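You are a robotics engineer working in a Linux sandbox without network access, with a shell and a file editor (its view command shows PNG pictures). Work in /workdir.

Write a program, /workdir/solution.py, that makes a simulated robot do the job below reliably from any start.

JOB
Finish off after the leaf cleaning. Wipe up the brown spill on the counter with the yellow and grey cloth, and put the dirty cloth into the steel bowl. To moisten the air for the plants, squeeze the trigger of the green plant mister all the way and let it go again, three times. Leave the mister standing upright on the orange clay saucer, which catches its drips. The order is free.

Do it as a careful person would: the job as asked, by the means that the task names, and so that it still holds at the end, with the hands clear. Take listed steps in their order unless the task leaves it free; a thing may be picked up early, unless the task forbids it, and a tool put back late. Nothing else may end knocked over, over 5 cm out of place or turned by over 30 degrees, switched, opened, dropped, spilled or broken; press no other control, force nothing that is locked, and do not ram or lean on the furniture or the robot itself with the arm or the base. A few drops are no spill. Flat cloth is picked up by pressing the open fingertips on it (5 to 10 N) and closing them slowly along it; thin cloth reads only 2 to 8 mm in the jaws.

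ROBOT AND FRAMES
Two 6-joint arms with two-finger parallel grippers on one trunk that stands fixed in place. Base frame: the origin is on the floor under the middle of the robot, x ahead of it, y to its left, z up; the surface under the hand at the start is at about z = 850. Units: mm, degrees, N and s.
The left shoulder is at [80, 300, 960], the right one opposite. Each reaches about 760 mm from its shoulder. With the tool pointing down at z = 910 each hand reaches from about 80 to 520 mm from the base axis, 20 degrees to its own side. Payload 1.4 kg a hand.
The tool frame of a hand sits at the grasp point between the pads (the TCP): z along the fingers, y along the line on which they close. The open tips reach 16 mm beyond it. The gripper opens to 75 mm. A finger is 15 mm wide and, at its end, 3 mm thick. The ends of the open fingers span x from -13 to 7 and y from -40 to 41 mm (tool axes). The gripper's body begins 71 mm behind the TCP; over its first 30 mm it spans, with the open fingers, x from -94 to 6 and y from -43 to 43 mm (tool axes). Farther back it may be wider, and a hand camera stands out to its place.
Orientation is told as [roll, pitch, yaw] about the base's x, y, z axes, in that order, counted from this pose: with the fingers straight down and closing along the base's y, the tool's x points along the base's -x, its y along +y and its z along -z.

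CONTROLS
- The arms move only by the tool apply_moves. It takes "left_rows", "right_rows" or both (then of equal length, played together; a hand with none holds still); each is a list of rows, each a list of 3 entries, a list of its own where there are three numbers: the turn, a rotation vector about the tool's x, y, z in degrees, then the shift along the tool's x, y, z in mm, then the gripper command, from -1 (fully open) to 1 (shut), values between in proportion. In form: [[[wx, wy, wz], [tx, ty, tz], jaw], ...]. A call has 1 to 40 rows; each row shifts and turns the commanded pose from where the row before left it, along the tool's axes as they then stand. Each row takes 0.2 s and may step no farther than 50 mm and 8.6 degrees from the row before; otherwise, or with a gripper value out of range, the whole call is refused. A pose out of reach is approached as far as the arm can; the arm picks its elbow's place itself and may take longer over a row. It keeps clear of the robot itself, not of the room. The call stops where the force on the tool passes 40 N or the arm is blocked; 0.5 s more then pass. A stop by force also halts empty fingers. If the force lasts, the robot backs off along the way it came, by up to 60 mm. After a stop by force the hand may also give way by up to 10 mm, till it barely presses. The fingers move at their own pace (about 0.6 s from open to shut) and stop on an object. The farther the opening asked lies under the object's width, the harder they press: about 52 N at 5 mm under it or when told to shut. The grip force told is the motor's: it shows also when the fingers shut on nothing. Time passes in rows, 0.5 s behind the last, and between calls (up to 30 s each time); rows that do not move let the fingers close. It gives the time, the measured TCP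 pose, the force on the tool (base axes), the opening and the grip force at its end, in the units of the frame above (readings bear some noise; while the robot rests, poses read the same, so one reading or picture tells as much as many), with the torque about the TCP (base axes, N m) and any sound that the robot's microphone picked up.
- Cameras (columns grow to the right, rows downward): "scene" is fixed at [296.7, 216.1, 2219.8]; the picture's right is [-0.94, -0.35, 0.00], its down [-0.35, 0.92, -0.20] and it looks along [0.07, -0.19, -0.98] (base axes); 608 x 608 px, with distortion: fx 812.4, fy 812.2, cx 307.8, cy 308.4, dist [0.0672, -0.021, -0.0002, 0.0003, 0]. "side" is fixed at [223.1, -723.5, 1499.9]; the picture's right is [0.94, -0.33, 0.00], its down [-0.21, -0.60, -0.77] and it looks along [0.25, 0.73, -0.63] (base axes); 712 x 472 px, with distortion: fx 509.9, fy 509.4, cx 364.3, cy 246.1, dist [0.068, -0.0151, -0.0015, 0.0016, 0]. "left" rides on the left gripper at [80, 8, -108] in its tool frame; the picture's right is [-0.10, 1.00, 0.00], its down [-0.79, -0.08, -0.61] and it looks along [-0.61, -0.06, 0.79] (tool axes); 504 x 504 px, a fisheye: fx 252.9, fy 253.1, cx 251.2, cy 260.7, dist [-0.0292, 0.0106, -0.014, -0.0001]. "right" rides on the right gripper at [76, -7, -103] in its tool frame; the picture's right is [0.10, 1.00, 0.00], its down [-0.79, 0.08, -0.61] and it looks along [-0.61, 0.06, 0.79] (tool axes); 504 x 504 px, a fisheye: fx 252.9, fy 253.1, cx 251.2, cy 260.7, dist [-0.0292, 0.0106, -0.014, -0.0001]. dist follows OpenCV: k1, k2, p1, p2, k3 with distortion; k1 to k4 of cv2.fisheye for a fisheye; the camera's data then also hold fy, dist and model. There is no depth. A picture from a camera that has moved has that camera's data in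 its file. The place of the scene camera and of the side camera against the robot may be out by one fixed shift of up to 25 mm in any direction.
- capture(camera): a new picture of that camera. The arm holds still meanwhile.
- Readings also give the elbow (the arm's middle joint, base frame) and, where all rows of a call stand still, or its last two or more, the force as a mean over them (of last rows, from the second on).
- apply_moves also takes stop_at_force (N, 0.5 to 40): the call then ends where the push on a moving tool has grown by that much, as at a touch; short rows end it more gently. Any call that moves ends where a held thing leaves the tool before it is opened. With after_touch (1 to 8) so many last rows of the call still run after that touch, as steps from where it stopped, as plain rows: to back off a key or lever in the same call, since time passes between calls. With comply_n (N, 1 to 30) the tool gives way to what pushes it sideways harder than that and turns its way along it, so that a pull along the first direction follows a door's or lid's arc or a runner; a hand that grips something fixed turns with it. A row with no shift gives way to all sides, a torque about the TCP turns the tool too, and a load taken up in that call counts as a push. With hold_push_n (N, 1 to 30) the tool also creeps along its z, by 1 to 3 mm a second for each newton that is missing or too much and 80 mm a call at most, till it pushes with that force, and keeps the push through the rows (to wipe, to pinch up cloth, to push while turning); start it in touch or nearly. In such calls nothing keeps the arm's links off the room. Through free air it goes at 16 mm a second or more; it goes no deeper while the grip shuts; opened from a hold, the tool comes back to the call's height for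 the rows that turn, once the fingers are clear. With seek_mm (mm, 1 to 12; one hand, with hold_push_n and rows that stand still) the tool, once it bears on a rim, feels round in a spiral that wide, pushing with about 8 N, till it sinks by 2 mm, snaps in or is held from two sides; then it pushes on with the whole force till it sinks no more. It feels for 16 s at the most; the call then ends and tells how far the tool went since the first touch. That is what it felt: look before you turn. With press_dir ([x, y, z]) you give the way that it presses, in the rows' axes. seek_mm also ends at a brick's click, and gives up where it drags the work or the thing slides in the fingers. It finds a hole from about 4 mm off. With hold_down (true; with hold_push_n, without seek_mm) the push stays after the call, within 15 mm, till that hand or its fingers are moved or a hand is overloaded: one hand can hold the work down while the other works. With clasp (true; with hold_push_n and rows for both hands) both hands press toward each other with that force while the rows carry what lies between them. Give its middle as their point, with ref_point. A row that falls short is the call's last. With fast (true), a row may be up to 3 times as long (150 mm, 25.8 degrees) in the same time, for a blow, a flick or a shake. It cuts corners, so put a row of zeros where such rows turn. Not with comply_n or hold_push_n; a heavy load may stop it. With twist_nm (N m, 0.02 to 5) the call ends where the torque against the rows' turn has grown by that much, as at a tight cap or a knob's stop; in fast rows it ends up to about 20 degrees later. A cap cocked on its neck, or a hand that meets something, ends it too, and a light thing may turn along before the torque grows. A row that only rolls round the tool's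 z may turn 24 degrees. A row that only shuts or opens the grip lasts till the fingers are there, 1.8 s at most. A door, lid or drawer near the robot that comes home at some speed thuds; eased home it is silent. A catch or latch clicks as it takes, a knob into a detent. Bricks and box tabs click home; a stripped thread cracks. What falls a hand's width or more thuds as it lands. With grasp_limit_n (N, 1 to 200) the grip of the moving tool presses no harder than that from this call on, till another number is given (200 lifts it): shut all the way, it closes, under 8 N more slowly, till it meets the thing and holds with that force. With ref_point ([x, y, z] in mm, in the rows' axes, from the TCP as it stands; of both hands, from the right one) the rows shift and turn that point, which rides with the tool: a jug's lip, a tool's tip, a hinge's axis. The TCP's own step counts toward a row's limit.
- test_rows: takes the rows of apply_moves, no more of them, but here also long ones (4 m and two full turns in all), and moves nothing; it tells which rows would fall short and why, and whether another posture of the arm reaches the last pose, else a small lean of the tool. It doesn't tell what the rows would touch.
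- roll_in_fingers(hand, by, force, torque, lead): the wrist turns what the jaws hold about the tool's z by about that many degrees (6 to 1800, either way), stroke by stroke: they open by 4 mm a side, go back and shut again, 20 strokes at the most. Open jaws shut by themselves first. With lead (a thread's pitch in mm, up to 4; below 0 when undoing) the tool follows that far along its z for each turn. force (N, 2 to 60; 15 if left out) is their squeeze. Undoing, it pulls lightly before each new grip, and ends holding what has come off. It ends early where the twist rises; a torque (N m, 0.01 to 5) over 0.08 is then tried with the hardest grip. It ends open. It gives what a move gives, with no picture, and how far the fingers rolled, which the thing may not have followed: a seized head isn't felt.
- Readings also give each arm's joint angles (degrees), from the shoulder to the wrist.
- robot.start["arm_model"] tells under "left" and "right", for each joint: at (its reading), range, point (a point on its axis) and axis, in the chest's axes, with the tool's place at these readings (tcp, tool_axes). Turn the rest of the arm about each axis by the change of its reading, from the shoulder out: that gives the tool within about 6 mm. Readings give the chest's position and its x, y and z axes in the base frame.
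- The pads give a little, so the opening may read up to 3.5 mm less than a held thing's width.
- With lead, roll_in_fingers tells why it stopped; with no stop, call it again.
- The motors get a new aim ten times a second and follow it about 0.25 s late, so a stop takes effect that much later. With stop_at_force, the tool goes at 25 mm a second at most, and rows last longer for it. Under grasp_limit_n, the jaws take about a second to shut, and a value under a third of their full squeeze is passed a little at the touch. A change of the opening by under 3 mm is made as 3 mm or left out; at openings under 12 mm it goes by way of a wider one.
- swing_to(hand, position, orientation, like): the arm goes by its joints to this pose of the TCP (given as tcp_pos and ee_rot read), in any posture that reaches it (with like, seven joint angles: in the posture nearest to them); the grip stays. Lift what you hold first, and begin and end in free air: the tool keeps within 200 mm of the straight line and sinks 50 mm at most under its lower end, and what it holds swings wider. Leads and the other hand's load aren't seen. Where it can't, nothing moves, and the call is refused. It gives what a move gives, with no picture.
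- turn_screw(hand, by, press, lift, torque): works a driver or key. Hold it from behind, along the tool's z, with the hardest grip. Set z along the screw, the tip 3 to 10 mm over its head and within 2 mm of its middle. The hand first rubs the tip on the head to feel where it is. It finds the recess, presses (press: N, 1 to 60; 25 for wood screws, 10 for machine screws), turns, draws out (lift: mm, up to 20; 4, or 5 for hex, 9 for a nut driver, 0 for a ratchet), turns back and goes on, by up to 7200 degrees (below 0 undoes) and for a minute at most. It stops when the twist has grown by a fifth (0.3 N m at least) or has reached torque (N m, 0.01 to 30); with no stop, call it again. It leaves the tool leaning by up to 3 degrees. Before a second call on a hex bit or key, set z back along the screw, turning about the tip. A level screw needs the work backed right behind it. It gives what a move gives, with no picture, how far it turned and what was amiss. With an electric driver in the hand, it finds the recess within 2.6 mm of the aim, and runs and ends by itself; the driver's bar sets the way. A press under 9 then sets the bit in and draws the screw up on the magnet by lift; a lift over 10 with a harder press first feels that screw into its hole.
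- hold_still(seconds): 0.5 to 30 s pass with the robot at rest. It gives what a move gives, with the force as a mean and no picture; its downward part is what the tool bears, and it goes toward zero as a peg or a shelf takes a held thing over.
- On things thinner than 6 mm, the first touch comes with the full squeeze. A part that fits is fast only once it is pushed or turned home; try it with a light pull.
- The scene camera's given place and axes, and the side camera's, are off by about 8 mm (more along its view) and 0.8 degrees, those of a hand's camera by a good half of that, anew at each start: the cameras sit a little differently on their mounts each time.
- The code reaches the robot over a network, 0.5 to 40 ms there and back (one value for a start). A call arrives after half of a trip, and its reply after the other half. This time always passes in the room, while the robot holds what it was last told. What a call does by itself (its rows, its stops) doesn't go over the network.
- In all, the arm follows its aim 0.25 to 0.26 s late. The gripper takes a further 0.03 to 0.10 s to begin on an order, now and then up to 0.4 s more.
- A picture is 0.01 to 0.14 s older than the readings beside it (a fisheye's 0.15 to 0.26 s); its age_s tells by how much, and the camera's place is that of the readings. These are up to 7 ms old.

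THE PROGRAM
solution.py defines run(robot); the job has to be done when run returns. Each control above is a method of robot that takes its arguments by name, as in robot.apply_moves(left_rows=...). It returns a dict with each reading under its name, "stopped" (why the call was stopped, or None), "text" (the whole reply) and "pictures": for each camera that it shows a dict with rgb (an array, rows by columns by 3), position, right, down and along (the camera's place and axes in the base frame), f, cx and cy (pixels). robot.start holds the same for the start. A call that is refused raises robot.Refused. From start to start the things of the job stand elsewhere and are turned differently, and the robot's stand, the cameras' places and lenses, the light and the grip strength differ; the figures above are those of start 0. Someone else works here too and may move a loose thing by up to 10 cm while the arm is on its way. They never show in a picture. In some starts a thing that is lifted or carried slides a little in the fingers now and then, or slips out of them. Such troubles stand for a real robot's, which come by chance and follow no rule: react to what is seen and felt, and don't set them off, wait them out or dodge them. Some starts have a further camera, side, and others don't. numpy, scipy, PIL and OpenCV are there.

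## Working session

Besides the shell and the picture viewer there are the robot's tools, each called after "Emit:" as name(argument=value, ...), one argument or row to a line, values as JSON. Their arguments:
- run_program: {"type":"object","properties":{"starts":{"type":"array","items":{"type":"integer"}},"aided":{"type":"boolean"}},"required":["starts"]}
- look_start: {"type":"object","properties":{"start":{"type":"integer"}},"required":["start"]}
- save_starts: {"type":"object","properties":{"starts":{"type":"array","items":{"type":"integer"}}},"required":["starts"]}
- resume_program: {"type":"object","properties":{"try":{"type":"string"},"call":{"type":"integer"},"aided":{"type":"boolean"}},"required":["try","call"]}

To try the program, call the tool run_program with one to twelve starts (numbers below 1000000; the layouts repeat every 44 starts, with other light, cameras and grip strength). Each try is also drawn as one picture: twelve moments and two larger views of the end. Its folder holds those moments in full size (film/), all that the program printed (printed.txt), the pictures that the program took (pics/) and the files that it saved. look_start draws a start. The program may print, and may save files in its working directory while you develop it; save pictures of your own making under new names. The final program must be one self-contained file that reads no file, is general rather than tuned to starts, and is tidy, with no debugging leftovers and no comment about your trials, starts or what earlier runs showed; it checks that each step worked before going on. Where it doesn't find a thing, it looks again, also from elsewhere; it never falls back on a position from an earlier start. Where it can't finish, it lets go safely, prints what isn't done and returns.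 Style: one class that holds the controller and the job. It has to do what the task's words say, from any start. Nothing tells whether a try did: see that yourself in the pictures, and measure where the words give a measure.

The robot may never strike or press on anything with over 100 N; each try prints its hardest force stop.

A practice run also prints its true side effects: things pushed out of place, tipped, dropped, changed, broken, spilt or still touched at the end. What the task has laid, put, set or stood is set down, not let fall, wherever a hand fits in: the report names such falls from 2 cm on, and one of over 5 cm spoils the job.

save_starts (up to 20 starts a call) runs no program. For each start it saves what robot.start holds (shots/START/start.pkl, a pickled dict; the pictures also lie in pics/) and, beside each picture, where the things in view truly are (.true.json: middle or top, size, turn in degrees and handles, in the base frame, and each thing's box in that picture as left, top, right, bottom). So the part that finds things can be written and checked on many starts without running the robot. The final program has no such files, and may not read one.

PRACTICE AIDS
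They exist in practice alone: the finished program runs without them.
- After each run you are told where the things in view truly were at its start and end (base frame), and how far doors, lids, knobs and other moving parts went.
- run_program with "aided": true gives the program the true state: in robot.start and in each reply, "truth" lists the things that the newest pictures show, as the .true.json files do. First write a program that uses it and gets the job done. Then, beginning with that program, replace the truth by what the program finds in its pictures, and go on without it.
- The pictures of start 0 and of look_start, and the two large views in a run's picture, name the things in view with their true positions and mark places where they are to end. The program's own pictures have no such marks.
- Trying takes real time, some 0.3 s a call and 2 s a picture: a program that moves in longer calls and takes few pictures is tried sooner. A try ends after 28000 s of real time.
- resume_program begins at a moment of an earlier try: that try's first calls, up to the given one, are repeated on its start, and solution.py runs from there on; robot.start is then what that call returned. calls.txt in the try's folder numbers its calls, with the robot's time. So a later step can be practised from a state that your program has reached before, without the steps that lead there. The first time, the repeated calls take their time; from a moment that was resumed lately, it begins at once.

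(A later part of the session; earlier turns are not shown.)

Emit:
run_program(
  starts=[41,33,42,36],
  aided=true,
)

```text
start 41: the program ran to its end; ended at 246 s after 192 calls; force stops 0; side effects: none; picture: runs/018_start41/film.png
truly, at the start (base frame, mm): microfibre cloth middle [507.0, 190.0, 856.0], its own corners [[632.0, 112.0, 853.0], [648.0, 179.0, 858.0], [396.0, 129.0, 859.0], [373.0, 117.0, 854.0]], 57% lying open; steel mixing bowl middle [526.0, -189.0, 912.0], turned -92.0 degrees; trigger of the mister middle [710.0, 79.0, 1030.0], turned to -0.0 degrees (shut 0.0, open 20.0); plant mister middle [710.0, 40.0, 931.0], turned -90.0 degrees; plant saucer middle [827.0, -181.0, 864.0], turned 72.0 degrees; mid-height leaf at the front of the middle plant middle [593.0, 451.0, 1011.0], turned to 0.0 degrees (shut 0.0, open 55.0); wilted leaf middle [658.0, 420.0, 975.0], turned -90.0 degrees; largest low leaf at the front of the middle plant middle [610.0, 486.0, 988.0], turned to 0.0 degrees (shut 0.0, open 55.0); low leaf at the front right of the left plant middle [430.0, 609.0, 952.0], turned to 0.5 degrees (shut 0.0, open 55.0); mid-height leaf at the front right of the middle p middle [674.0, 410.0, 1004.0], turned to 0.3 degrees (shut 0.0, open 55.0); stalk of the mid-height leaf at the front of the m middle [645.0, 479.0, 1003.0], turned to 0.1 degrees (shut 0.0, open -45.0); second largest low leaf at the front of the middle middle [628.0, 513.0, 982.0], turned to -0.0 degrees (shut 0.0, open 55.0); stalk of the largest low leaf at the front of the  middle [652.0, 488.0, 979.0], turned to 0.0 degrees (shut 0.0, open -45.0); long leaf of the back plant middle [680.0, 280.0, 1054.0], turned to 0.4 degrees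 (shut 0.0, open 55.0); smallest low leaf at the front of the middle plant middle [671.0, 470.0, 984.0], turned to 0.0 degrees (shut 0.0, open 55.0); dark leaf of the left plant middle [551.0, 563.0, 1040.0], turned to 0.8 degrees (shut 0.0, open 55.0)
truly, at the end (base frame, mm): microfibre cloth middle [558.0, -184.0, 886.0], its own corners [[483.0, -182.0, 857.0], [531.0, -187.0, 857.0], [499.0, -196.0, 874.0], [490.0, -143.0, 866.0]], 20% lying open; steel mixing bowl middle [526.0, -189.0, 912.0], turned -92.0 degrees; trigger of the mister middle [753.0, -259.0, 1030.0], turned to -0.0 degrees (shut 0.0, open 20.0); plant mister middle [772.0, -293.0, 931.0], turned -61.0 degrees; plant saucer middle [827.0, -181.0, 864.0], turned 72.0 degrees; low leaf at the front right of the left plant middle [430.0, 609.0, 952.0], turned to 0.5 degrees (shut 0.0, open 55.0); mid-height leaf at the front of the middle plant middle [593.0, 451.0, 1011.0], turned to 0.0 degrees (shut 0.0, open 55.0); dark leaf of the left plant middle [551.0, 563.0, 1040.0], turned to 0.8 degrees (shut 0.0, open 55.0); mid-height leaf at the front right of the left pla middle [489.0, 631.0, 1027.0], turned to 0.0 degrees (shut 0.0, open 55.0); smaller high leaf at the front of the left plant middle [436.0, 683.0, 1077.0], turned to 0.1 degrees (shut 0.0, open 55.0); high leaf at the front of the middle plant middle [619.0, 521.0, 1029.0], turned to 0.1 degrees (shut 0.0, open 55.0); wilted leaf middle [658.0, 420.0, 975.0], turned -90.0 degrees; mid-height leaf at the front right of the middle p middle [674.0, 410.0, 1004.0], turned to 0.3 degrees (shut 0.0, open 55.0); long leaf of the back plant middle [680.0, 280.0, 1054.0], turned to 0.4 degrees (shut 0.0, open 55.0); larger high leaf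 at the front of the left plant middle [522.0, 688.0, 1076.0], turned to 0.3 degrees (shut 0.0, open 55.0); smallest low leaf at the front of the middle plant middle [671.0, 470.0, 984.0], turned to 0.0 degrees (shut 0.0, open 55.0)
truly, parts that move: trigger of the mister turns from 0 (shut) to 20 (open) degrees: -0 at the start, -0 to 20 on the way, -0 at the end; mid-height leaf at the front of the middle plant turns from 0 (shut) to 55 (open) degrees: 0 at the start, 0 to 0 on the way, 0 at the end; largest low leaf at the front of the middle plant turns from 0 (shut) to 55 (open) degrees: 0 at the start, 0 to 0 on the way, 0 at the end; low leaf at the front right of the left plant turns from 0 (shut) to 55 (open) degrees: 0.5 at the start, 0.5 to 0.5 on the way, 0.5 at the end; mid-height leaf at the front right of the middle p turns from 0 (shut) to 55 (open) degrees: 0.3 at the start, 0.3 to 0.3 on the way, 0.3 at the end; stalk of the mid-height leaf at the front of the m turns from 0 (shut) to -45 (open) degrees: 0.1 at the start, 0.1 to 0.1 on the way, 0.1 at the end; second largest low leaf at the front of the middle turns from 0 (shut) to 55 (open) degrees: -0 at the start, -0 to -0 on the way, -0 at the end; stalk of the largest low leaf at the front of the  turns from 0 (shut) to -45 (open) degrees: 0 at the start, 0 to 0 on the way, 0 at the end
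Not done: mister on the saucer (the mister or the saucer is out of reach)
calls 192 t 245.7 cpu 20 clicks 3 stops [] reach [] heard []

start 33: the program ran to its end; ended at 189 s after 143 calls; force stops 0; side effects: none; picture: runs/018_start33/film.png
truly, at the start (base frame, mm): microfibre cloth middle [457.0, 190.0, 856.0], its own corners [[582.0, 112.0, 853.0], [598.0, 179.0, 858.0], [346.0, 129.0, 859.0], [323.0, 117.0, 854.0]], 57% lying open; steel mixing bowl middle [538.0, -197.0, 912.0], turned 95.0 degrees; trigger of the mister middle [660.0, 79.0, 1030.0], turned to -0.0 degrees (shut 0.0, open 20.0); plant mister middle [660.0, 40.0, 931.0], turned -90.0 degrees; plant saucer middle [817.0, -205.0, 864.0], turned 114.0 degrees; mid-height leaf at the front of the middle plant middle [543.0, 451.0, 1011.0], turned to 0.0 degrees (shut 0.0, open 55.0); wilted leaf middle [608.0, 420.0, 975.0], turned -90.0 degrees; largest low leaf at the front of the middle plant middle [560.0, 486.0, 988.0], turned to 0.0 degrees (shut 0.0, open 55.0); mid-height leaf at the front right of the middle p middle [624.0, 410.0, 1004.0], turned to 0.3 degrees (shut 0.0, open 55.0); long leaf of the back plant middle [630.0, 280.0, 1054.0], turned to 0.4 degrees (shut 0.0, open 55.0); stalk of the mid-height leaf at the front of the m middle [595.0, 479.0, 1003.0], turned to 0.1 degrees (shut 0.0, open -45.0); stalk of the largest low leaf at the front of the  middle [602.0, 488.0, 979.0], turned to 0.0 degrees (shut 0.0, open -45.0); second largest low leaf at the front of the middle middle [578.0, 513.0, 982.0], turned to -0.0 degrees (shut 0.0, open 55.0); smallest low leaf at the front of the middle plant middle [621.0, 470.0, 984.0], turned to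 0.0 degrees (shut 0.0, open 55.0); stalk of the mid-height leaf at the front right of middle [635.0, 451.0, 989.0], turned to 0.0 degrees (shut 0.0, open -45.0); stalk of the smallest low leaf at the front of the middle [631.0, 478.0, 973.0], turned to -0.0 degrees (shut 0.0, open 45.0)
truly, at the end (base frame, mm): microfibre cloth middle [542.0, -201.0, 883.0], its own corners [[490.0, -191.0, 857.0], [555.0, -260.0, 869.0], [485.0, -155.0, 874.0], [478.0, -164.0, 872.0]], 19% lying open; steel mixing bowl middle [538.0, -197.0, 912.0], turned 95.0 degrees; trigger of the mister middle [786.0, -166.0, 1038.0], turned to -0.0 degrees (shut 0.0, open 20.0); plant mister middle [812.0, -195.0, 939.0], turned -49.0 degrees; plant saucer middle [817.0, -205.0, 864.0], turned 115.0 degrees; mid-height leaf at the front of the middle plant middle [543.0, 451.0, 1011.0], turned to 0.0 degrees (shut 0.0, open 55.0); dark leaf of the left plant middle [501.0, 563.0, 1040.0], turned to 0.8 degrees (shut 0.0, open 55.0); low leaf at the front right of the left plant middle [380.0, 609.0, 952.0], turned to 0.5 degrees (shut 0.0, open 55.0); mid-height leaf at the front right of the left pla middle [439.0, 631.0, 1027.0], turned to 0.0 degrees (shut 0.0, open 55.0); high leaf at the front of the middle plant middle [569.0, 521.0, 1029.0], turned to 0.1 degrees (shut 0.0, open 55.0); wilted leaf middle [608.0, 420.0, 975.0], turned -90.0 degrees; stalk of the mid-height leaf at the front of the m middle [595.0, 479.0, 1003.0], turned to 0.1 degrees (shut 0.0, open -45.0); mid-height leaf at the front right of the middle p middle [624.0, 410.0, 1004.0], turned to 0.3 degrees (shut 0.0, open 55.0); long leaf of the back plant middle [630.0, 280.0, 1054.0], turned to 0.4 degrees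 (shut 0.0, open 55.0); stalk of the high leaf at the front of the middle  middle [609.0, 504.0, 1004.0], turned to 0.0 degrees (shut 0.0, open -45.0); high leaf at the front right of the middle plant middle [635.0, 455.0, 1031.0], turned to 0.0 degrees (shut 0.0, open 55.0)
truly, parts that move: trigger of the mister turns from 0 (shut) to 20 (open) degrees: -0 at the start, -0 to 20 on the way, -0 at the end; mid-height leaf at the front of the middle plant turns from 0 (shut) to 55 (open) degrees: 0 at the start, 0 to 0 on the way, 0 at the end; largest low leaf at the front of the middle plant turns from 0 (shut) to 55 (open) degrees: 0 at the start, 0 to 0 on the way, 0 at the end; mid-height leaf at the front right of the middle p turns from 0 (shut) to 55 (open) degrees: 0.3 at the start, 0.3 to 0.3 on the way, 0.3 at the end; long leaf of the back plant turns from 0 (shut) to 55 (open) degrees: 0.4 at the start, 0.4 to 0.4 on the way, 0.4 at the end; stalk of the mid-height leaf at the front of the m turns from 0 (shut) to -45 (open) degrees: 0.1 at the start, 0.1 to 0.1 on the way, 0.1 at the end; stalk of the largest low leaf at the front of the  turns from 0 (shut) to -45 (open) degrees: 0 at the start, 0 to 0 on the way, 0 at the end; second largest low leaf at the front of the middle turns from 0 (shut) to 55 (open) degrees: -0 at the start, -0 to -0 on the way, -0 at the end
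calls 143 t 188.9 cpu 12 clicks 3 stops [] reach [] heard []

start 42: the program ran to its end; ended at 237 s after 181 calls; force stops 0; side effects: none; picture: runs/018_start42/film.png
truly, at the start (base frame, mm): microfibre cloth middle [507.0, 240.0, 856.0], its own corners [[632.0, 162.0, 853.0], [648.0, 229.0, 858.0], [396.0, 179.0, 859.0], [373.0, 167.0, 854.0]], 57% lying open; steel mixing bowl middle [509.0, -160.0, 912.0], turned 166.0 degrees; trigger of the mister middle [710.0, 129.0, 1030.0], turned to -0.0 degrees (shut 0.0, open 20.0); plant mister middle [710.0, 90.0, 931.0], turned -90.0 degrees; plant saucer middle [794.0, -164.0, 864.0], turned 42.0 degrees; mid-height leaf at the front of the middle plant middle [593.0, 501.0, 1011.0], turned to 0.0 degrees (shut 0.0, open 55.0); wilted leaf middle [658.0, 470.0, 975.0], turned -90.0 degrees; long leaf of the back plant middle [680.0, 330.0, 1054.0], turned to 0.4 degrees (shut 0.0, open 55.0); largest low leaf at the front of the middle plant middle [610.0, 536.0, 988.0], turned to 0.0 degrees (shut 0.0, open 55.0); mid-height leaf at the front right of the middle p middle [674.0, 460.0, 1004.0], turned to 0.3 degrees (shut 0.0, open 55.0); stalk of the mid-height leaf at the front of the m middle [645.0, 529.0, 1003.0], turned to 0.1 degrees (shut 0.0, open -45.0); stalk of the largest low leaf at the front of the  middle [652.0, 538.0, 979.0], turned to 0.0 degrees (shut 0.0, open -45.0); second largest low leaf at the front of the middle middle [628.0, 563.0, 982.0], turned to -0.0 degrees (shut 0.0, open 55.0); smallest low leaf at the front of the middle plant middle [671.0, 520.0, 984.0], turned to 0.0 degrees (shut 0.0, open 55.0); low leaf at the front right of the left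 plant middle [430.0, 659.0, 952.0], turned to 0.5 degrees (shut 0.0, open 55.0); stalk of the mid-height leaf at the front right of middle [685.0, 501.0, 989.0], turned to 0.0 degrees (shut 0.0, open -45.0)
truly, at the end (base frame, mm): microfibre cloth middle [481.0, -160.0, 888.0], its own corners [[496.0, -160.0, 856.0], [490.0, -203.0, 858.0], [421.0, -156.0, 893.0], [459.0, -125.0, 864.0]], 17% lying open; steel mixing bowl middle [509.0, -160.0, 912.0], turned 166.0 degrees; trigger of the mister middle [767.0, -125.0, 1038.0], turned to -0.0 degrees (shut 0.0, open 20.0); plant mister middle [787.0, -158.0, 939.0], turned -59.0 degrees; plant saucer middle [794.0, -164.0, 864.0], turned 42.0 degrees; mid-height leaf at the front of the middle plant middle [593.0, 501.0, 1011.0], turned to 0.0 degrees (shut 0.0, open 55.0); low leaf at the front right of the left plant middle [430.0, 659.0, 952.0], turned to 0.5 degrees (shut 0.0, open 55.0); dark leaf of the left plant middle [551.0, 613.0, 1040.0], turned to 0.8 degrees (shut 0.0, open 55.0); wilted leaf middle [658.0, 470.0, 975.0], turned -90.0 degrees; mid-height leaf at the front right of the left pla middle [489.0, 681.0, 1027.0], turned to 0.0 degrees (shut 0.0, open 55.0); long leaf of the back plant middle [680.0, 330.0, 1054.0], turned to 0.4 degrees (shut 0.0, open 55.0); high leaf at the front of the middle plant middle [619.0, 571.0, 1029.0], turned to 0.1 degrees (shut 0.0, open 55.0); stalk of the mid-height leaf at the front of the m middle [645.0, 529.0, 1003.0], turned to 0.1 degrees (shut 0.0, open -45.0); mid-height leaf at the front right of the middle p middle [674.0, 460.0, 1004.0], turned to 0.3 degrees (shut 0.0, open 55.0); smaller high leaf at the front of the left plant middle [436.0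, 733.0, 1077.0], turned to 0.1 degrees (shut 0.0, open 55.0); stalk of the high leaf at the front of the middle  middle [659.0, 554.0, 1004.0], turned to 0.0 degrees (shut 0.0, open -45.0)
truly, parts that move: trigger of the mister turns from 0 (shut) to 20 (open) degrees: -0 at the start, -0 to 20 on the way, -0 at the end; mid-height leaf at the front of the middle plant turns from 0 (shut) to 55 (open) degrees: 0 at the start, 0 to 0 on the way, 0 at the end; long leaf of the back plant turns from 0 (shut) to 55 (open) degrees: 0.4 at the start, 0.4 to 0.4 on the way, 0.4 at the end; largest low leaf at the front of the middle plant turns from 0 (shut) to 55 (open) degrees: 0 at the start, 0 to 0 on the way, 0 at the end; mid-height leaf at the front right of the middle p turns from 0 (shut) to 55 (open) degrees: 0.3 at the start, 0.3 to 0.3 on the way, 0.3 at the end; stalk of the mid-height leaf at the front of the m turns from 0 (shut) to -45 (open) degrees: 0.1 at the start, 0.1 to 0.1 on the way, 0.1 at the end; stalk of the largest low leaf at the front of the  turns from 0 (shut) to -45 (open) degrees: 0 at the start, 0 to 0 on the way, 0 at the end; second largest low leaf at the front of the middle turns from 0 (shut) to 55 (open) degrees: -0 at the start, -0 to -0 on the way, -0 at the end
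calls 181 t 236.3 cpu 20 clicks 3 stops [] reach [] heard []

start 36: the program ran to its end; ended at 238 s after 171 calls; force stops 0; side effects: none; picture: runs/018_start36/film.png
truly, at the start (base frame, mm): microfibre cloth middle [457.0, 240.0, 856.0], its own corners [[582.0, 162.0, 853.0], [598.0, 229.0, 858.0], [346.0, 179.0, 859.0], [323.0, 167.0, 854.0]], 57% lying open; steel mixing bowl middle [509.0, -156.0, 912.0], turned 5.0 degrees; trigger of the mister middle [660.0, 129.0, 1030.0], turned to -0.0 degrees (shut 0.0, open 20.0); plant mister middle [660.0, 90.0, 931.0], turned -90.0 degrees; plant saucer middle [793.0, -109.0, 864.0], turned -9.0 degrees; wilted leaf middle [608.0, 470.0, 975.0], turned -90.0 degrees; mid-height leaf at the front of the middle plant middle [543.0, 501.0, 1011.0], turned to 0.0 degrees (shut 0.0, open 55.0); long leaf of the back plant middle [630.0, 330.0, 1054.0], turned to 0.4 degrees (shut 0.0, open 55.0); mid-height leaf at the front right of the middle p middle [624.0, 460.0, 1004.0], turned to 0.3 degrees (shut 0.0, open 55.0); largest low leaf at the front of the middle plant middle [560.0, 536.0, 988.0], turned to 0.0 degrees (shut 0.0, open 55.0); stalk of the mid-height leaf at the front of the m middle [595.0, 529.0, 1003.0], turned to 0.1 degrees (shut 0.0, open -45.0); stalk of the mid-height leaf at the front right of middle [635.0, 501.0, 989.0], turned to 0.0 degrees (shut 0.0, open -45.0); low leaf at the front right of the back plant middle [720.0, 258.0, 923.0], turned to 0.0 degrees (shut 0.0, open 55.0); stalk of the largest low leaf at the front of the  middle [602.0, 538.0, 979.0], turned to 0.0 degrees (shut 0.0, open -45.0); smallest low leaf at the front of the middle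 plant middle [621.0, 520.0, 984.0], turned to 0.0 degrees (shut 0.0, open 55.0); larger mid-height leaf at the front left of the ba middle [672.0, 420.0, 1028.0], turned to 0.1 degrees (shut 0.0, open 55.0)
truly, at the end (base frame, mm): microfibre cloth middle [424.0, -127.0, 883.0], its own corners [[396.0, -145.0, 857.0], [476.0, -173.0, 866.0], [353.0, -165.0, 898.0], [392.0, -155.0, 859.0]], 19% lying open; steel mixing bowl middle [438.0, -123.0, 912.0], turned 26.0 degrees; trigger of the mister middle [756.0, -84.0, 1038.0], turned to -0.0 degrees (shut 0.0, open 20.0); plant mister middle [785.0, -110.0, 939.0], turned -42.0 degrees; plant saucer middle [793.0, -109.0, 864.0], turned -9.0 degrees; mid-height leaf at the front of the middle plant middle [543.0, 501.0, 1011.0], turned to 0.0 degrees (shut 0.0, open 55.0); dark leaf of the left plant middle [501.0, 613.0, 1040.0], turned to 0.8 degrees (shut 0.0, open 55.0); wilted leaf middle [608.0, 470.0, 975.0], turned -90.0 degrees; long leaf of the back plant middle [630.0, 330.0, 1054.0], turned to 0.4 degrees (shut 0.0, open 55.0); low leaf at the front right of the left plant middle [380.0, 659.0, 952.0], turned to 0.5 degrees (shut 0.0, open 55.0); high leaf at the front of the middle plant middle [569.0, 571.0, 1029.0], turned to 0.1 degrees (shut 0.0, open 55.0); mid-height leaf at the front right of the middle p middle [624.0, 460.0, 1004.0], turned to 0.3 degrees (shut 0.0, open 55.0); mid-height leaf at the front right of the left pla middle [439.0, 681.0, 1027.0], turned to 0.0 degrees (shut 0.0, open 55.0); second largest low leaf at the front of the middle middle [578.0, 563.0, 982.0], turned to -0.0 degrees (shut 0.0, open 55.0); high leaf at the front right of the middle plant middle [635.0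, 505.0, 1031.0], turned to 0.0 degrees (shut 0.0, open 55.0); smallest low leaf at the front of the middle plant middle [621.0, 520.0, 984.0], turned to 0.0 degrees (shut 0.0, open 55.0)
truly, parts that move: trigger of the mister turns from 0 (shut) to 20 (open) degrees: -0 at the start, -0 to -0 on the way, -0 at the end; mid-height leaf at the front of the middle plant turns from 0 (shut) to 55 (open) degrees: 0 at the start, 0 to 0 on the way, 0 at the end; long leaf of the back plant turns from 0 (shut) to 55 (open) degrees: 0.4 at the start, 0.4 to 0.4 on the way, 0.4 at the end; mid-height leaf at the front right of the middle p turns from 0 (shut) to 55 (open) degrees: 0.3 at the start, 0.3 to 0.3 on the way, 0.3 at the end; largest low leaf at the front of the middle plant turns from 0 (shut) to 55 (open) degrees: 0 at the start, 0 to 0 on the way, 0 at the end; stalk of the mid-height leaf at the front of the m turns from 0 (shut) to -45 (open) degrees: 0.1 at the start, 0.1 to 0.1 on the way, 0.1 at the end; stalk of the mid-height leaf at the front right of turns from 0 (shut) to -45 (open) degrees: 0 at the start, 0 to 0 on the way, 0 at the end; low leaf at the front right of the back plant turns from 0 (shut) to 55 (open) degrees: 0 at the start, 0 to 0 on the way, 0 at the end
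Not done: misting (the trigger was squeezed only 0 times)
calls 171 t 237.7 cpu 18 clicks 0 stops [] reach [] heard []
```

```bash
cd /workdir && ls && wc -l src/* && cat dev/b.sh && cat dev/e.py && cat dev/dbg.py
```

```text
__pycache__
dev
pics
runs
shots
solution.py
src
start0
   85 src/00_head.py
   36 src/10_geometry.py
  128 src/20_camera.py
   32 src/30_models.py
  130 src/40_find.py
  294 src/50_arm.py
  386 src/60_mister.py
  210 src/70_cloth.py
   33 src/80_job.py
    4 src/90_run.py
 1338 total
#!/bin/sh
cd /workdir; cat src/[0-8]*.py dev/dbg.py ${1:-dev/e.py} > solution.py; python -m py_compile solution.py

def run(robot):
    import time
    S=Spy(robot); J=LeafCareFinish(S); t=time.process_time()
    trace(J,S,'sight_mister approach_mister enclose_mister squeeze lift_mister carry_way let_go_mister on_saucer staging_place pinch_cloth plan_wipe spill_left bowl_way hand_over_place cloth_in_bowl attempt'.split())
    try: J.finish()
    finally:
        S.save()
        print('calls',S.n,'t',J.readings['time_s'],'cpu %.0f'%(time.process_time()-t),'clicks',sum('click' in r.get('text','') for _,_,r in S.log),'stops',[(i+1,r['stopped'][:30]) for i,(_,_,r) in enumerate(S.log) if r.get('stopped')][:4],'reach',[i+1 for i,(_,_,r) in enumerate(S.log) if 'out of reach' in r.get('text','')][:6],'heard',[(i+1,l[7:30]) for i,(_,_,r) in enumerate(S.log) for l in r.get('text','').split('\n') if l.startswith('heard') and 'click' not in l])

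import pickle
np.set_printoptions(precision=1,suppress=True,linewidth=200)
LOG=[]
def note(*a): LOG.append(' '.join(str(x) for x in a))
class Spy:
    def __init__(s,robot):
        s.r=robot; s.start=robot.start; s.Refused=robot.Refused; s.T={}; s.n=0; s.k=0; s.tr(robot.start); s.log=[]
    def tr(s,r):
        for t in r.get('truth',[]): s.T[t['name']]=t
    def __getattr__(s,k):
        f=getattr(s.r,k)
        def g(**kw):
            r=f(**kw); s.n+=1; s.tr(r); s.log.append((k,kw,r))
            extra=[l[:100] for l in r.get('text','').split('\n') if l.startswith(('heard','stopped')) or 'out of reach' in l]
            if extra or r.get('stopped'): note('   #%d'%s.n,r.get('stopped'),extra)
            return r
        return g
    def mis(s):
        m=s.T['plant mister']; return 'true %s yaw %s tilt %s trig %s'%(m['centre'],m['yaw'],m['tilt'],s.T['trigger of the mister']['now'])
    def save(s):
        pickle.dump([(k,kw,{a:b for a,b in r.items() if a!='pictures'}|{'pictures':{c:{a:b for a,b in p.items() if a!='rgb'} for c,p in r.get('pictures',{}).items()}}) for k,kw,r in s.log],open('log.pkl','wb')); open('notes.txt','w').write('\n'.join(LOG)+'\n')
def draw(J,name):
    pic,share,strength,(o,A),hidden=J.dbg; G,Lb,W=J.mister_parts(); S=2
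    im=cv2.resize(pic['rgb'][:,:,::-1],None,fx=S,fy=S,interpolation=cv2.INTER_CUBIC)
    for parts,oth,O,B,col in ((G+Lb+W,[(p-o)@A for p in hidden],o,A,(0,0,255)),(hidden[:4],[],np.zeros(3),np.eye(3),(255,255,0))):
        pts,_=J.silhouette((pic['position']-O)@B,parts,oth,2.5)
        for u in J.project(pic,pts@B.T+O): cv2.circle(im,tuple(((u+.5)*S*8-4).astype(int)),6,col,-1,cv2.LINE_AA,3)
    cv2.imwrite('fit_%s.png'%name,im[:800,250:750])
def trace(J,S,names):
    def fmt(v):
        if isinstance(v,tuple) and len(v)==2 and getattr(v[1],'shape',0)==(3,3): return '%s/%s'%(v[0],J.turn_vector(v[1]))
        if isinstance(v,(tuple,list)): return '('+' '.join(fmt(x) for x in v[:4])+')'
        if isinstance(v,(float,np.floating)): return '%.1f'%v
        if isinstance(v,dict): return '.'
        if isinstance(v,np.ndarray) and v.size>9: return 'arr'
        return str(v)
    for n in names:
        def wrap(n,f):
            def g(*a,**k):
                r=f(*a,**k)
                if n=='sight_mister':
                    S.k+=1; draw(J,'%02d'%S.k); P,R=J.pose(a[0]); o,A=J.dbg[3]
                    note('#%d'%S.n,'fit',S.k,a[0][0],'%.2f'%J.dbg[1],'foot',o,'rot',J.turn_vector(A@J.turn(-90*UP)),'edge',A.T@(P+R@EDGE_POINT-o),'op',J.readings[a[0]+'_opening'],S.mis() if S.T else '')
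                else: note('#%d'%S.n,n,*[fmt(x) for x in a if isinstance(x,str)],'->',fmt(r))
                return r
            return g
        setattr(J,n,wrap(n,getattr(J,n)))
```

```bash
cd /workdir && cat src/00_head.py src/10_geometry.py src/20_camera.py src/30_models.py
```

```text
"""Mist the air, stand the mister on its saucer, wipe up the spill and put the cloth in the bowl."""
import itertools

import cv2
import numpy as np
from scipy import ndimage, optimize
from scipy.spatial import ConvexHull
from scipy.spatial.transform import Rotation

HANDS = LEFT, RIGHT = 'left', 'right'
UP, LEVEL = np.array([0.0, 0.0, 1.0]), np.array([1.0, 1.0, 0.0])

# The things of the job (mm).
COUNTER = 850.0
BOWL_RADIUS, BOWL_HEIGHT = 130.0, 125.0
SAUCER_RADIUS, SAUCER_HEIGHT, SAUCER_FLOOR = 75.0, 28.0, 8.0
BOTTLE_RADIUS = 33.0

# The part of the counter that is searched, as a grid of x and y.
PLAN_STEP = 2.5
PLAN = np.stack(np.meshgrid(np.arange(170, 1020, PLAN_STEP), np.arange(-570, 520, PLAN_STEP), indexing='ij'), -1)

# Pictures.
FISHEYE_RIM = 1.06
EDGE_FLOOR = 2.0

# The arm and its hand (mm). A finger section is its z, its least x and its thickness.
SHOULDER_OFFSET, UPPER_ARM, FOREARM, WRIST_LINK = 20.0, 264.0, 252.3, 74.0
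LONGEST_SPAN = UPPER_ARM + FOREARM - 2.5
WRIST_TO_TCP = np.array([44.0, 0.0, 166.3])
FINGER_SECTIONS = ((15.1, -5.2, 2.8), (-9, -25.3, 6.4), (-36, -45.4, 17.5))
FULL_OPENING = 75.0
HAND_BALLS = np.array(
    [(80, 0, -108, 24), (52, 0, -113, 12), (28, 0, -117, 12), (-44, 0, -122, 33), (-95, 0, -166, 38)]
    + [(x, y, -86, 15) for x in (-82, -57, -31, -6) for y in (-31, 0, 31)]
    + [(x, y, z, 12) for x, z in ((-3, -55), (-28, -55), (-53, -60), (-3, -30), (-28, -30)) for y in (-40, 0, 40)]
    + [(-3, y, 4, 12) for y in (-30, 0, 30)], float)
ARM_RADII = np.array([33] * 7 + [72] + [33] * 7 + [42] + [40] * 8, float)
SOFTNESS = 1 / np.array([80e3, 68e3, 90e3, 11e3, 11e3, 11e3])
STICKING = np.radians([0.15, 0.5, 0.4, 0.45, 0.25, 0.15])

# Grips on the mister: where a point between the fingers' sloping upper edges comes to lie, toward the
# nozzle and over the foot (mm), and how far the fingers point upward to keep that edge off the head (degrees).
EDGE_POINT = np.array([-18.6, 0.0, -1.0])
TRIGGER_GRIP = (16.0, 170.5, 15.0)
COLLAR_GRIPS = ((0.0, 167.0, 0.0), (0.0, 166.0, -6.0))
COLLAR_OPENING = 46.0
STAND_OFF = 120.0
MISTER_WEIGHT = 3.6
CARRY_HEIGHT = 45.0
# At arm's length the mister is stood short of the saucer's middle (mm), and foot first (degrees).
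STRETCHES = ((-2, 0), (4, 0), (8, 3), (11, 6), (13, 9), (15, 12))
SQUEEZES = 3

# Handling the cloth: heights of the TCP over the counter (mm) and forces (N).
CLOTH_TOUCH, CLOTH_HOVER, CLOTH_CLEAR = 20.0, 100.0, 310.0
PINCH_FORCE, WIPE_FORCE, CLOTH_WEIGHT = 7.0, 3.5, 0.3


class Unfinished(Exception):
    """A step could not be done."""


class LeafCareFinish:
    def __init__(self, robot):
        self.robot = robot
        self.readings = dict(robot.start)
        chest, chest_axes = np.array(robot.start['chest position']), np.array(robot.start['chest axes'])
        # Places are kept as the scene camera gives them; offset takes a hand's readings into that frame.
        self.offset = {hand: np.zeros(3) for hand in HANDS}
        self.placed = set()
        self.base, self.command, self.trim = {}, {}, {}
        self.load = dict.fromkeys(HANDS, 0.0)
        self.opening = dict.fromkeys(HANDS, FULL_OPENING)
        self.mount, self.mount_share = {}, dict.fromkeys(HANDS, 0.0)
        for hand in HANDS:
            points = chest + np.array(robot.start['arm_model'][hand]['point']) @ chest_axes
            self.base[hand] = np.r_[points[0, :2], points[1, 2]]
            self.resync(hand)
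        self.bowl = self.saucer = self.mister = self.cloth = self.spill = None
        # The held mister's pose in the tool frame, and the true vertical as that hand's readings give it.
        self.hold, self.vertical = None, UP
        self.least_room = 0.0
        self.squeezes = 0

    # ----------------------------------------------------------------- geometry

    @staticmethod
    def unit(vectors):
        vectors = np.asarray(vectors, float)
        return vectors / np.maximum(np.linalg.norm(vectors, axis=-1, keepdims=True), 1e-9)

    @staticmethod
    def dot(a, b):
        return (a * b).sum(-1, keepdims=True)

    @staticmethod
    def turn(vector):
        """Rotation matrix of a rotation vector in degrees."""
        return Rotation.from_rotvec(np.asarray(vector, float), degrees=True).as_matrix()

    @staticmethod
    def turn_vector(matrix):
        return Rotation.from_matrix(matrix).as_rotvec(degrees=True)

    @staticmethod
    def attitude(roll, pitch, yaw):
        """Tool axes (as columns) for an orientation as the robot tells it."""
        return Rotation.from_euler('xyz', [roll, pitch, yaw], degrees=True).as_matrix() @ np.diag([-1.0, 1, -1])

    @staticmethod
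    def lathe(profile, count=24):
        """Corners of a round part with this (height, radius) profile."""
        angles = np.arange(count) * 2 * np.pi / count
        return np.vstack([np.c_[r * np.cos(angles), r * np.sin(angles), np.full(count, h)] for h, r in profile])

    @staticmethod
    def prism(profile, half_width):
        """Corners of a flat-sided part with this (x, z) profile."""
        return np.array([[x, side * half_width, z] for x, z in profile for side in (-1, 1)], float)

    # ------------------------------------------------------------------ cameras

    @staticmethod
    def project(pic, points):
        """Pixels of base-frame points."""
        axes = np.array([pic['right'], pic['down'], pic['along']])
        x, y, z = np.moveaxis((np.asarray(points, float) - pic['position']) @ axes.T, -1, 0)
        k = pic.get('dist', np.zeros(5))
        if pic.get('model') == 'fisheye':
            radius = np.maximum(np.hypot(x, y), 1e-9)
            angle = np.minimum(np.arctan2(radius, z), 1.35)
            gain = angle * np.polyval([k[3], k[2], k[1], k[0], 1], angle ** 2) / radius
            u, v = x * gain, y * gain
        else:
            a, b = x / np.maximum(z, 1), y / np.maximum(z, 1)
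            r2 = np.minimum(a * a + b * b, 2.0)
            gain = np.polyval([k[4], k[1], k[0], 1], r2)
            u = a * gain + 2 * k[2] * a * b + k[3] * (r2 + 2 * a * a)
            v = b * gain + 2 * k[3] * a * b + k[2] * (r2 + 2 * b * b)
        return np.stack([pic['cx'] + pic['f'] * u, pic['cy'] + pic.get('fy', pic['f']) * v], -1)

    @staticmethod
    def in_view(pic, pixels, margin=2):
        """Which pixels lie in the lit part of the picture."""
        rows, columns = pic['rgb'].shape[:2]
        u, v = pixels[..., 0], pixels[..., 1]
        seen = (u > margin) & (v > margin) & (u < columns - 1 - margin) & (v < rows - 1 - margin)
        if pic.get('model') == 'fisheye':
            seen &= np.hypot(u - pic['cx'], v - pic['cy']) < FISHEYE_RIM * pic['f'] - margin
        return seen

    @staticmethod
    def sample(image, pixels):
        """Bilinear values of a one-channel image."""
        return ndimage.map_coordinates(image, [pixels[..., 1], pixels[..., 0]], order=1, mode='nearest')

    @classmethod
    def silhouette(cls, eye, parts, others=(), spacing=3.0):
        """Points round the union of convex parts as seen from eye, and the edge's direction at each.

        Stretches that overlap one of the other parts are left out.
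        """
        ahead = cls.unit(np.vstack(parts).mean(0) - eye)
        across = cls.unit(np.cross(ahead, np.eye(3)[np.argmin(abs(ahead))]))
        plane = np.array([across, np.cross(ahead, across)]).T

        def flat(points):
            return (points - eye) @ plane / np.maximum((points - eye) @ ahead, 5)[:, None]

        hulls = [ConvexHull(flat(part)) for part in [*parts, *others]]
        found = []
        for part, hull in zip(parts, hulls):
            loop = part[np.r_[hull.vertices, hull.vertices[0]]]
            steps = np.diff(loop, axis=0)
            ends = np.cumsum(np.linalg.norm(steps, axis=1))
            marks = np.arange(spacing / 2, ends[-1], spacing)
            index = np.searchsorted(ends, marks)
            along = cls.unit(steps[index])
            points = loop[index + 1] - along * (ends[index] - marks)[:, None]
            slack = 1.0 / np.linalg.norm(points - eye, axis=1)
            free = np.ones(len(points), bool)
            for other in hulls:
                if other is not hull:
                    free &= (flat(points) @ other.equations[:, :2].T + other.equations[:, 2]).max(1) > slack
            found.append(np.hstack([points, along])[free])
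        found = np.vstack(found)
        return found[:, :3], found[:, 3:]

    def edge_profiles(self, pic, image, points, along, reach):
        """How sharply the image falls outward across the edges, up to reach pixels off them."""
        pixels = self.project(pic, points)
        tangent = self.unit(self.project(pic, points + 0.5 * along) - pixels)
        normal = np.c_[tangent[:, 1], -tangent[:, 0]]
        offsets = np.arange(-reach - 2, reach + 2.01, 0.5)
        grid = pixels[:, None] + offsets[:, None] * normal[:, None]
        values = sum(self.sample(image, grid + side * tangent[:, None]) for side in (-1, 0, 1)) / 3
        fall = -2 * ndimage.gaussian_filter1d(values, 1.6, axis=1, order=1, mode='nearest')
        return pixels, normal, offsets[3:-3], (fall * self.in_view(pic, grid, 4))[:, 3:-3]

    def fit_model(self, pic, layers, pose, slack, reaches, others=()):
        """Move a model till its outline lies on the picture's edges.

        layers: pairs of an image and the convex parts that are bright in it.
        slack: how far the pose may plausibly be off (mm along, degrees about the base's axes).
        others: base-frame parts that may hide the model.
        Returns the pose, the share of the outline that found its edge, and their strength.
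        """
        slack = np.asarray(slack, float)

        def moved(x):
            return pose[0] + x[:3] * slack[:3], self.turn(x[3:] * slack[3:]) @ pose[1]

        def misses(x):
            origin, axes = moved(x)
            return ((self.project(pic, model @ axes.T + origin) - goal) * normal).sum(1)

        x = np.zeros(6)
        for reach in reaches:
            origin, axes = moved(x)
            eye = (pic['position'] - origin) @ axes
            found = []
            for image, parts in layers:
                if image is None:
                    continue
                rest = [part for _, more in layers if more is not parts for part in more]
                rest += [(part - origin) @ axes for part in others]
                points, along = self.silhouette(eye, parts, rest)
                pixels, normal, offsets, fall = self.edge_profiles(
                    pic, image, points @ axes.T + origin, along @ axes.T, reach)
                best = 1 + np.argmax((fall * (1 - 0.4 * (offsets / reach) ** 2))[:, 1:-1], axis=1)
                before, peak, after = (fall[np.arange(len(best)), best + i] for i in (-1, 0, 1))
                fine = np.clip(0.25 * (after - before) / np.maximum(2 * peak - before - after, 1e-6), -0.5, 0.5)
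                goal = pixels + (offsets[best] + fine)[:, None] * normal
                found.append(np.c_[points, goal, normal, peak][self.in_view(pic, pixels, 5)])
            found = np.vstack(found)
            if len(found) < 12:
                return pose, 0.0, 0.0
            model, goal, normal, peak = found[:, :3], found[:, 3:5], found[:, 5:7], found[:, 7]
            trust = np.clip(peak / max(0.5 * np.percentile(peak, 75), EDGE_FLOOR), 0, 1)
            for _ in range(4):
                miss = misses(x)
                weight = trust / (1 + (miss / (0.3 * reach)) ** 2)
                jacobian = np.array([misses(x + 1e-3 * step) - miss for step in np.eye(6)]).T / 1e-3
                x -= np.linalg.solve(jacobian.T @ (weight[:, None] * jacobian) + np.eye(6),
                                     jacobian.T @ (weight * miss) + x)
        good = (abs(misses(x)) < 1.2) & (peak > EDGE_FLOOR)
        return moved(x), good.mean(), float((peak * good).mean())

    # ------------------------------------------------------------------- shapes

    @classmethod
    def mister_parts(cls):
        """The mister's green parts, its label and its white head: x toward the nozzle, z up from the foot."""
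        green = [cls.lathe([(0, 30.5), (3, 33), (33, 33)], 32),
                 cls.lathe([(89, 33), (101, 33), (106, 31.8), (141.5, 12)], 32),
                 cls.lathe([(141.5, 12), (162, 12)]),
                 cls.lathe([(162, 14.5), (181, 14.5)]),
                 cls.lathe([(181, 10.5), (194, 10.5)]),
                 cls.prism([(31, 200), (39, 200), (46, 175), (39.5, 175)], 6),
                 cls.prism([(46, 175), (39.5, 175), (38.5, 155), (43.5, 155)], 6),
                 cls.prism([(44, 205), (57, 205), (57, 221), (44, 221)], 8)]
        label = [cls.lathe([(33, 33), (89, 33)], 32)]
        head = [cls.prism([(43, 203), (43, 221), (39, 223), (-26, 221), (-33, 215), (-37, 200),
                           (-17, 193), (11, 193)], 12),
                cls.prism([(-37, 200), (-40, 185), (-35, 178), (-17, 193)], 12)]
        return green, label, head

    @staticmethod
    def finger_parts(opening):
        """The fingers in the tool frame, and the block that they stand on."""
        fingers = []
        face = opening / 2
        for side in (-1, 1):
            sections = [[[6, side * face, z], [6, side * (face + thick), z],
                         [back, side * face, z], [back, side * (face + 1), z]]
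                        for z, back, thick in FINGER_SECTIONS]
            fingers += [np.array(a + b, float) for a, b in zip(sections, sections[1:])]
        block = np.array(list(itertools.product((-90, 8), (-25 - face, 25 + face), (-35, -70))), float)
        return fingers, [block]
```

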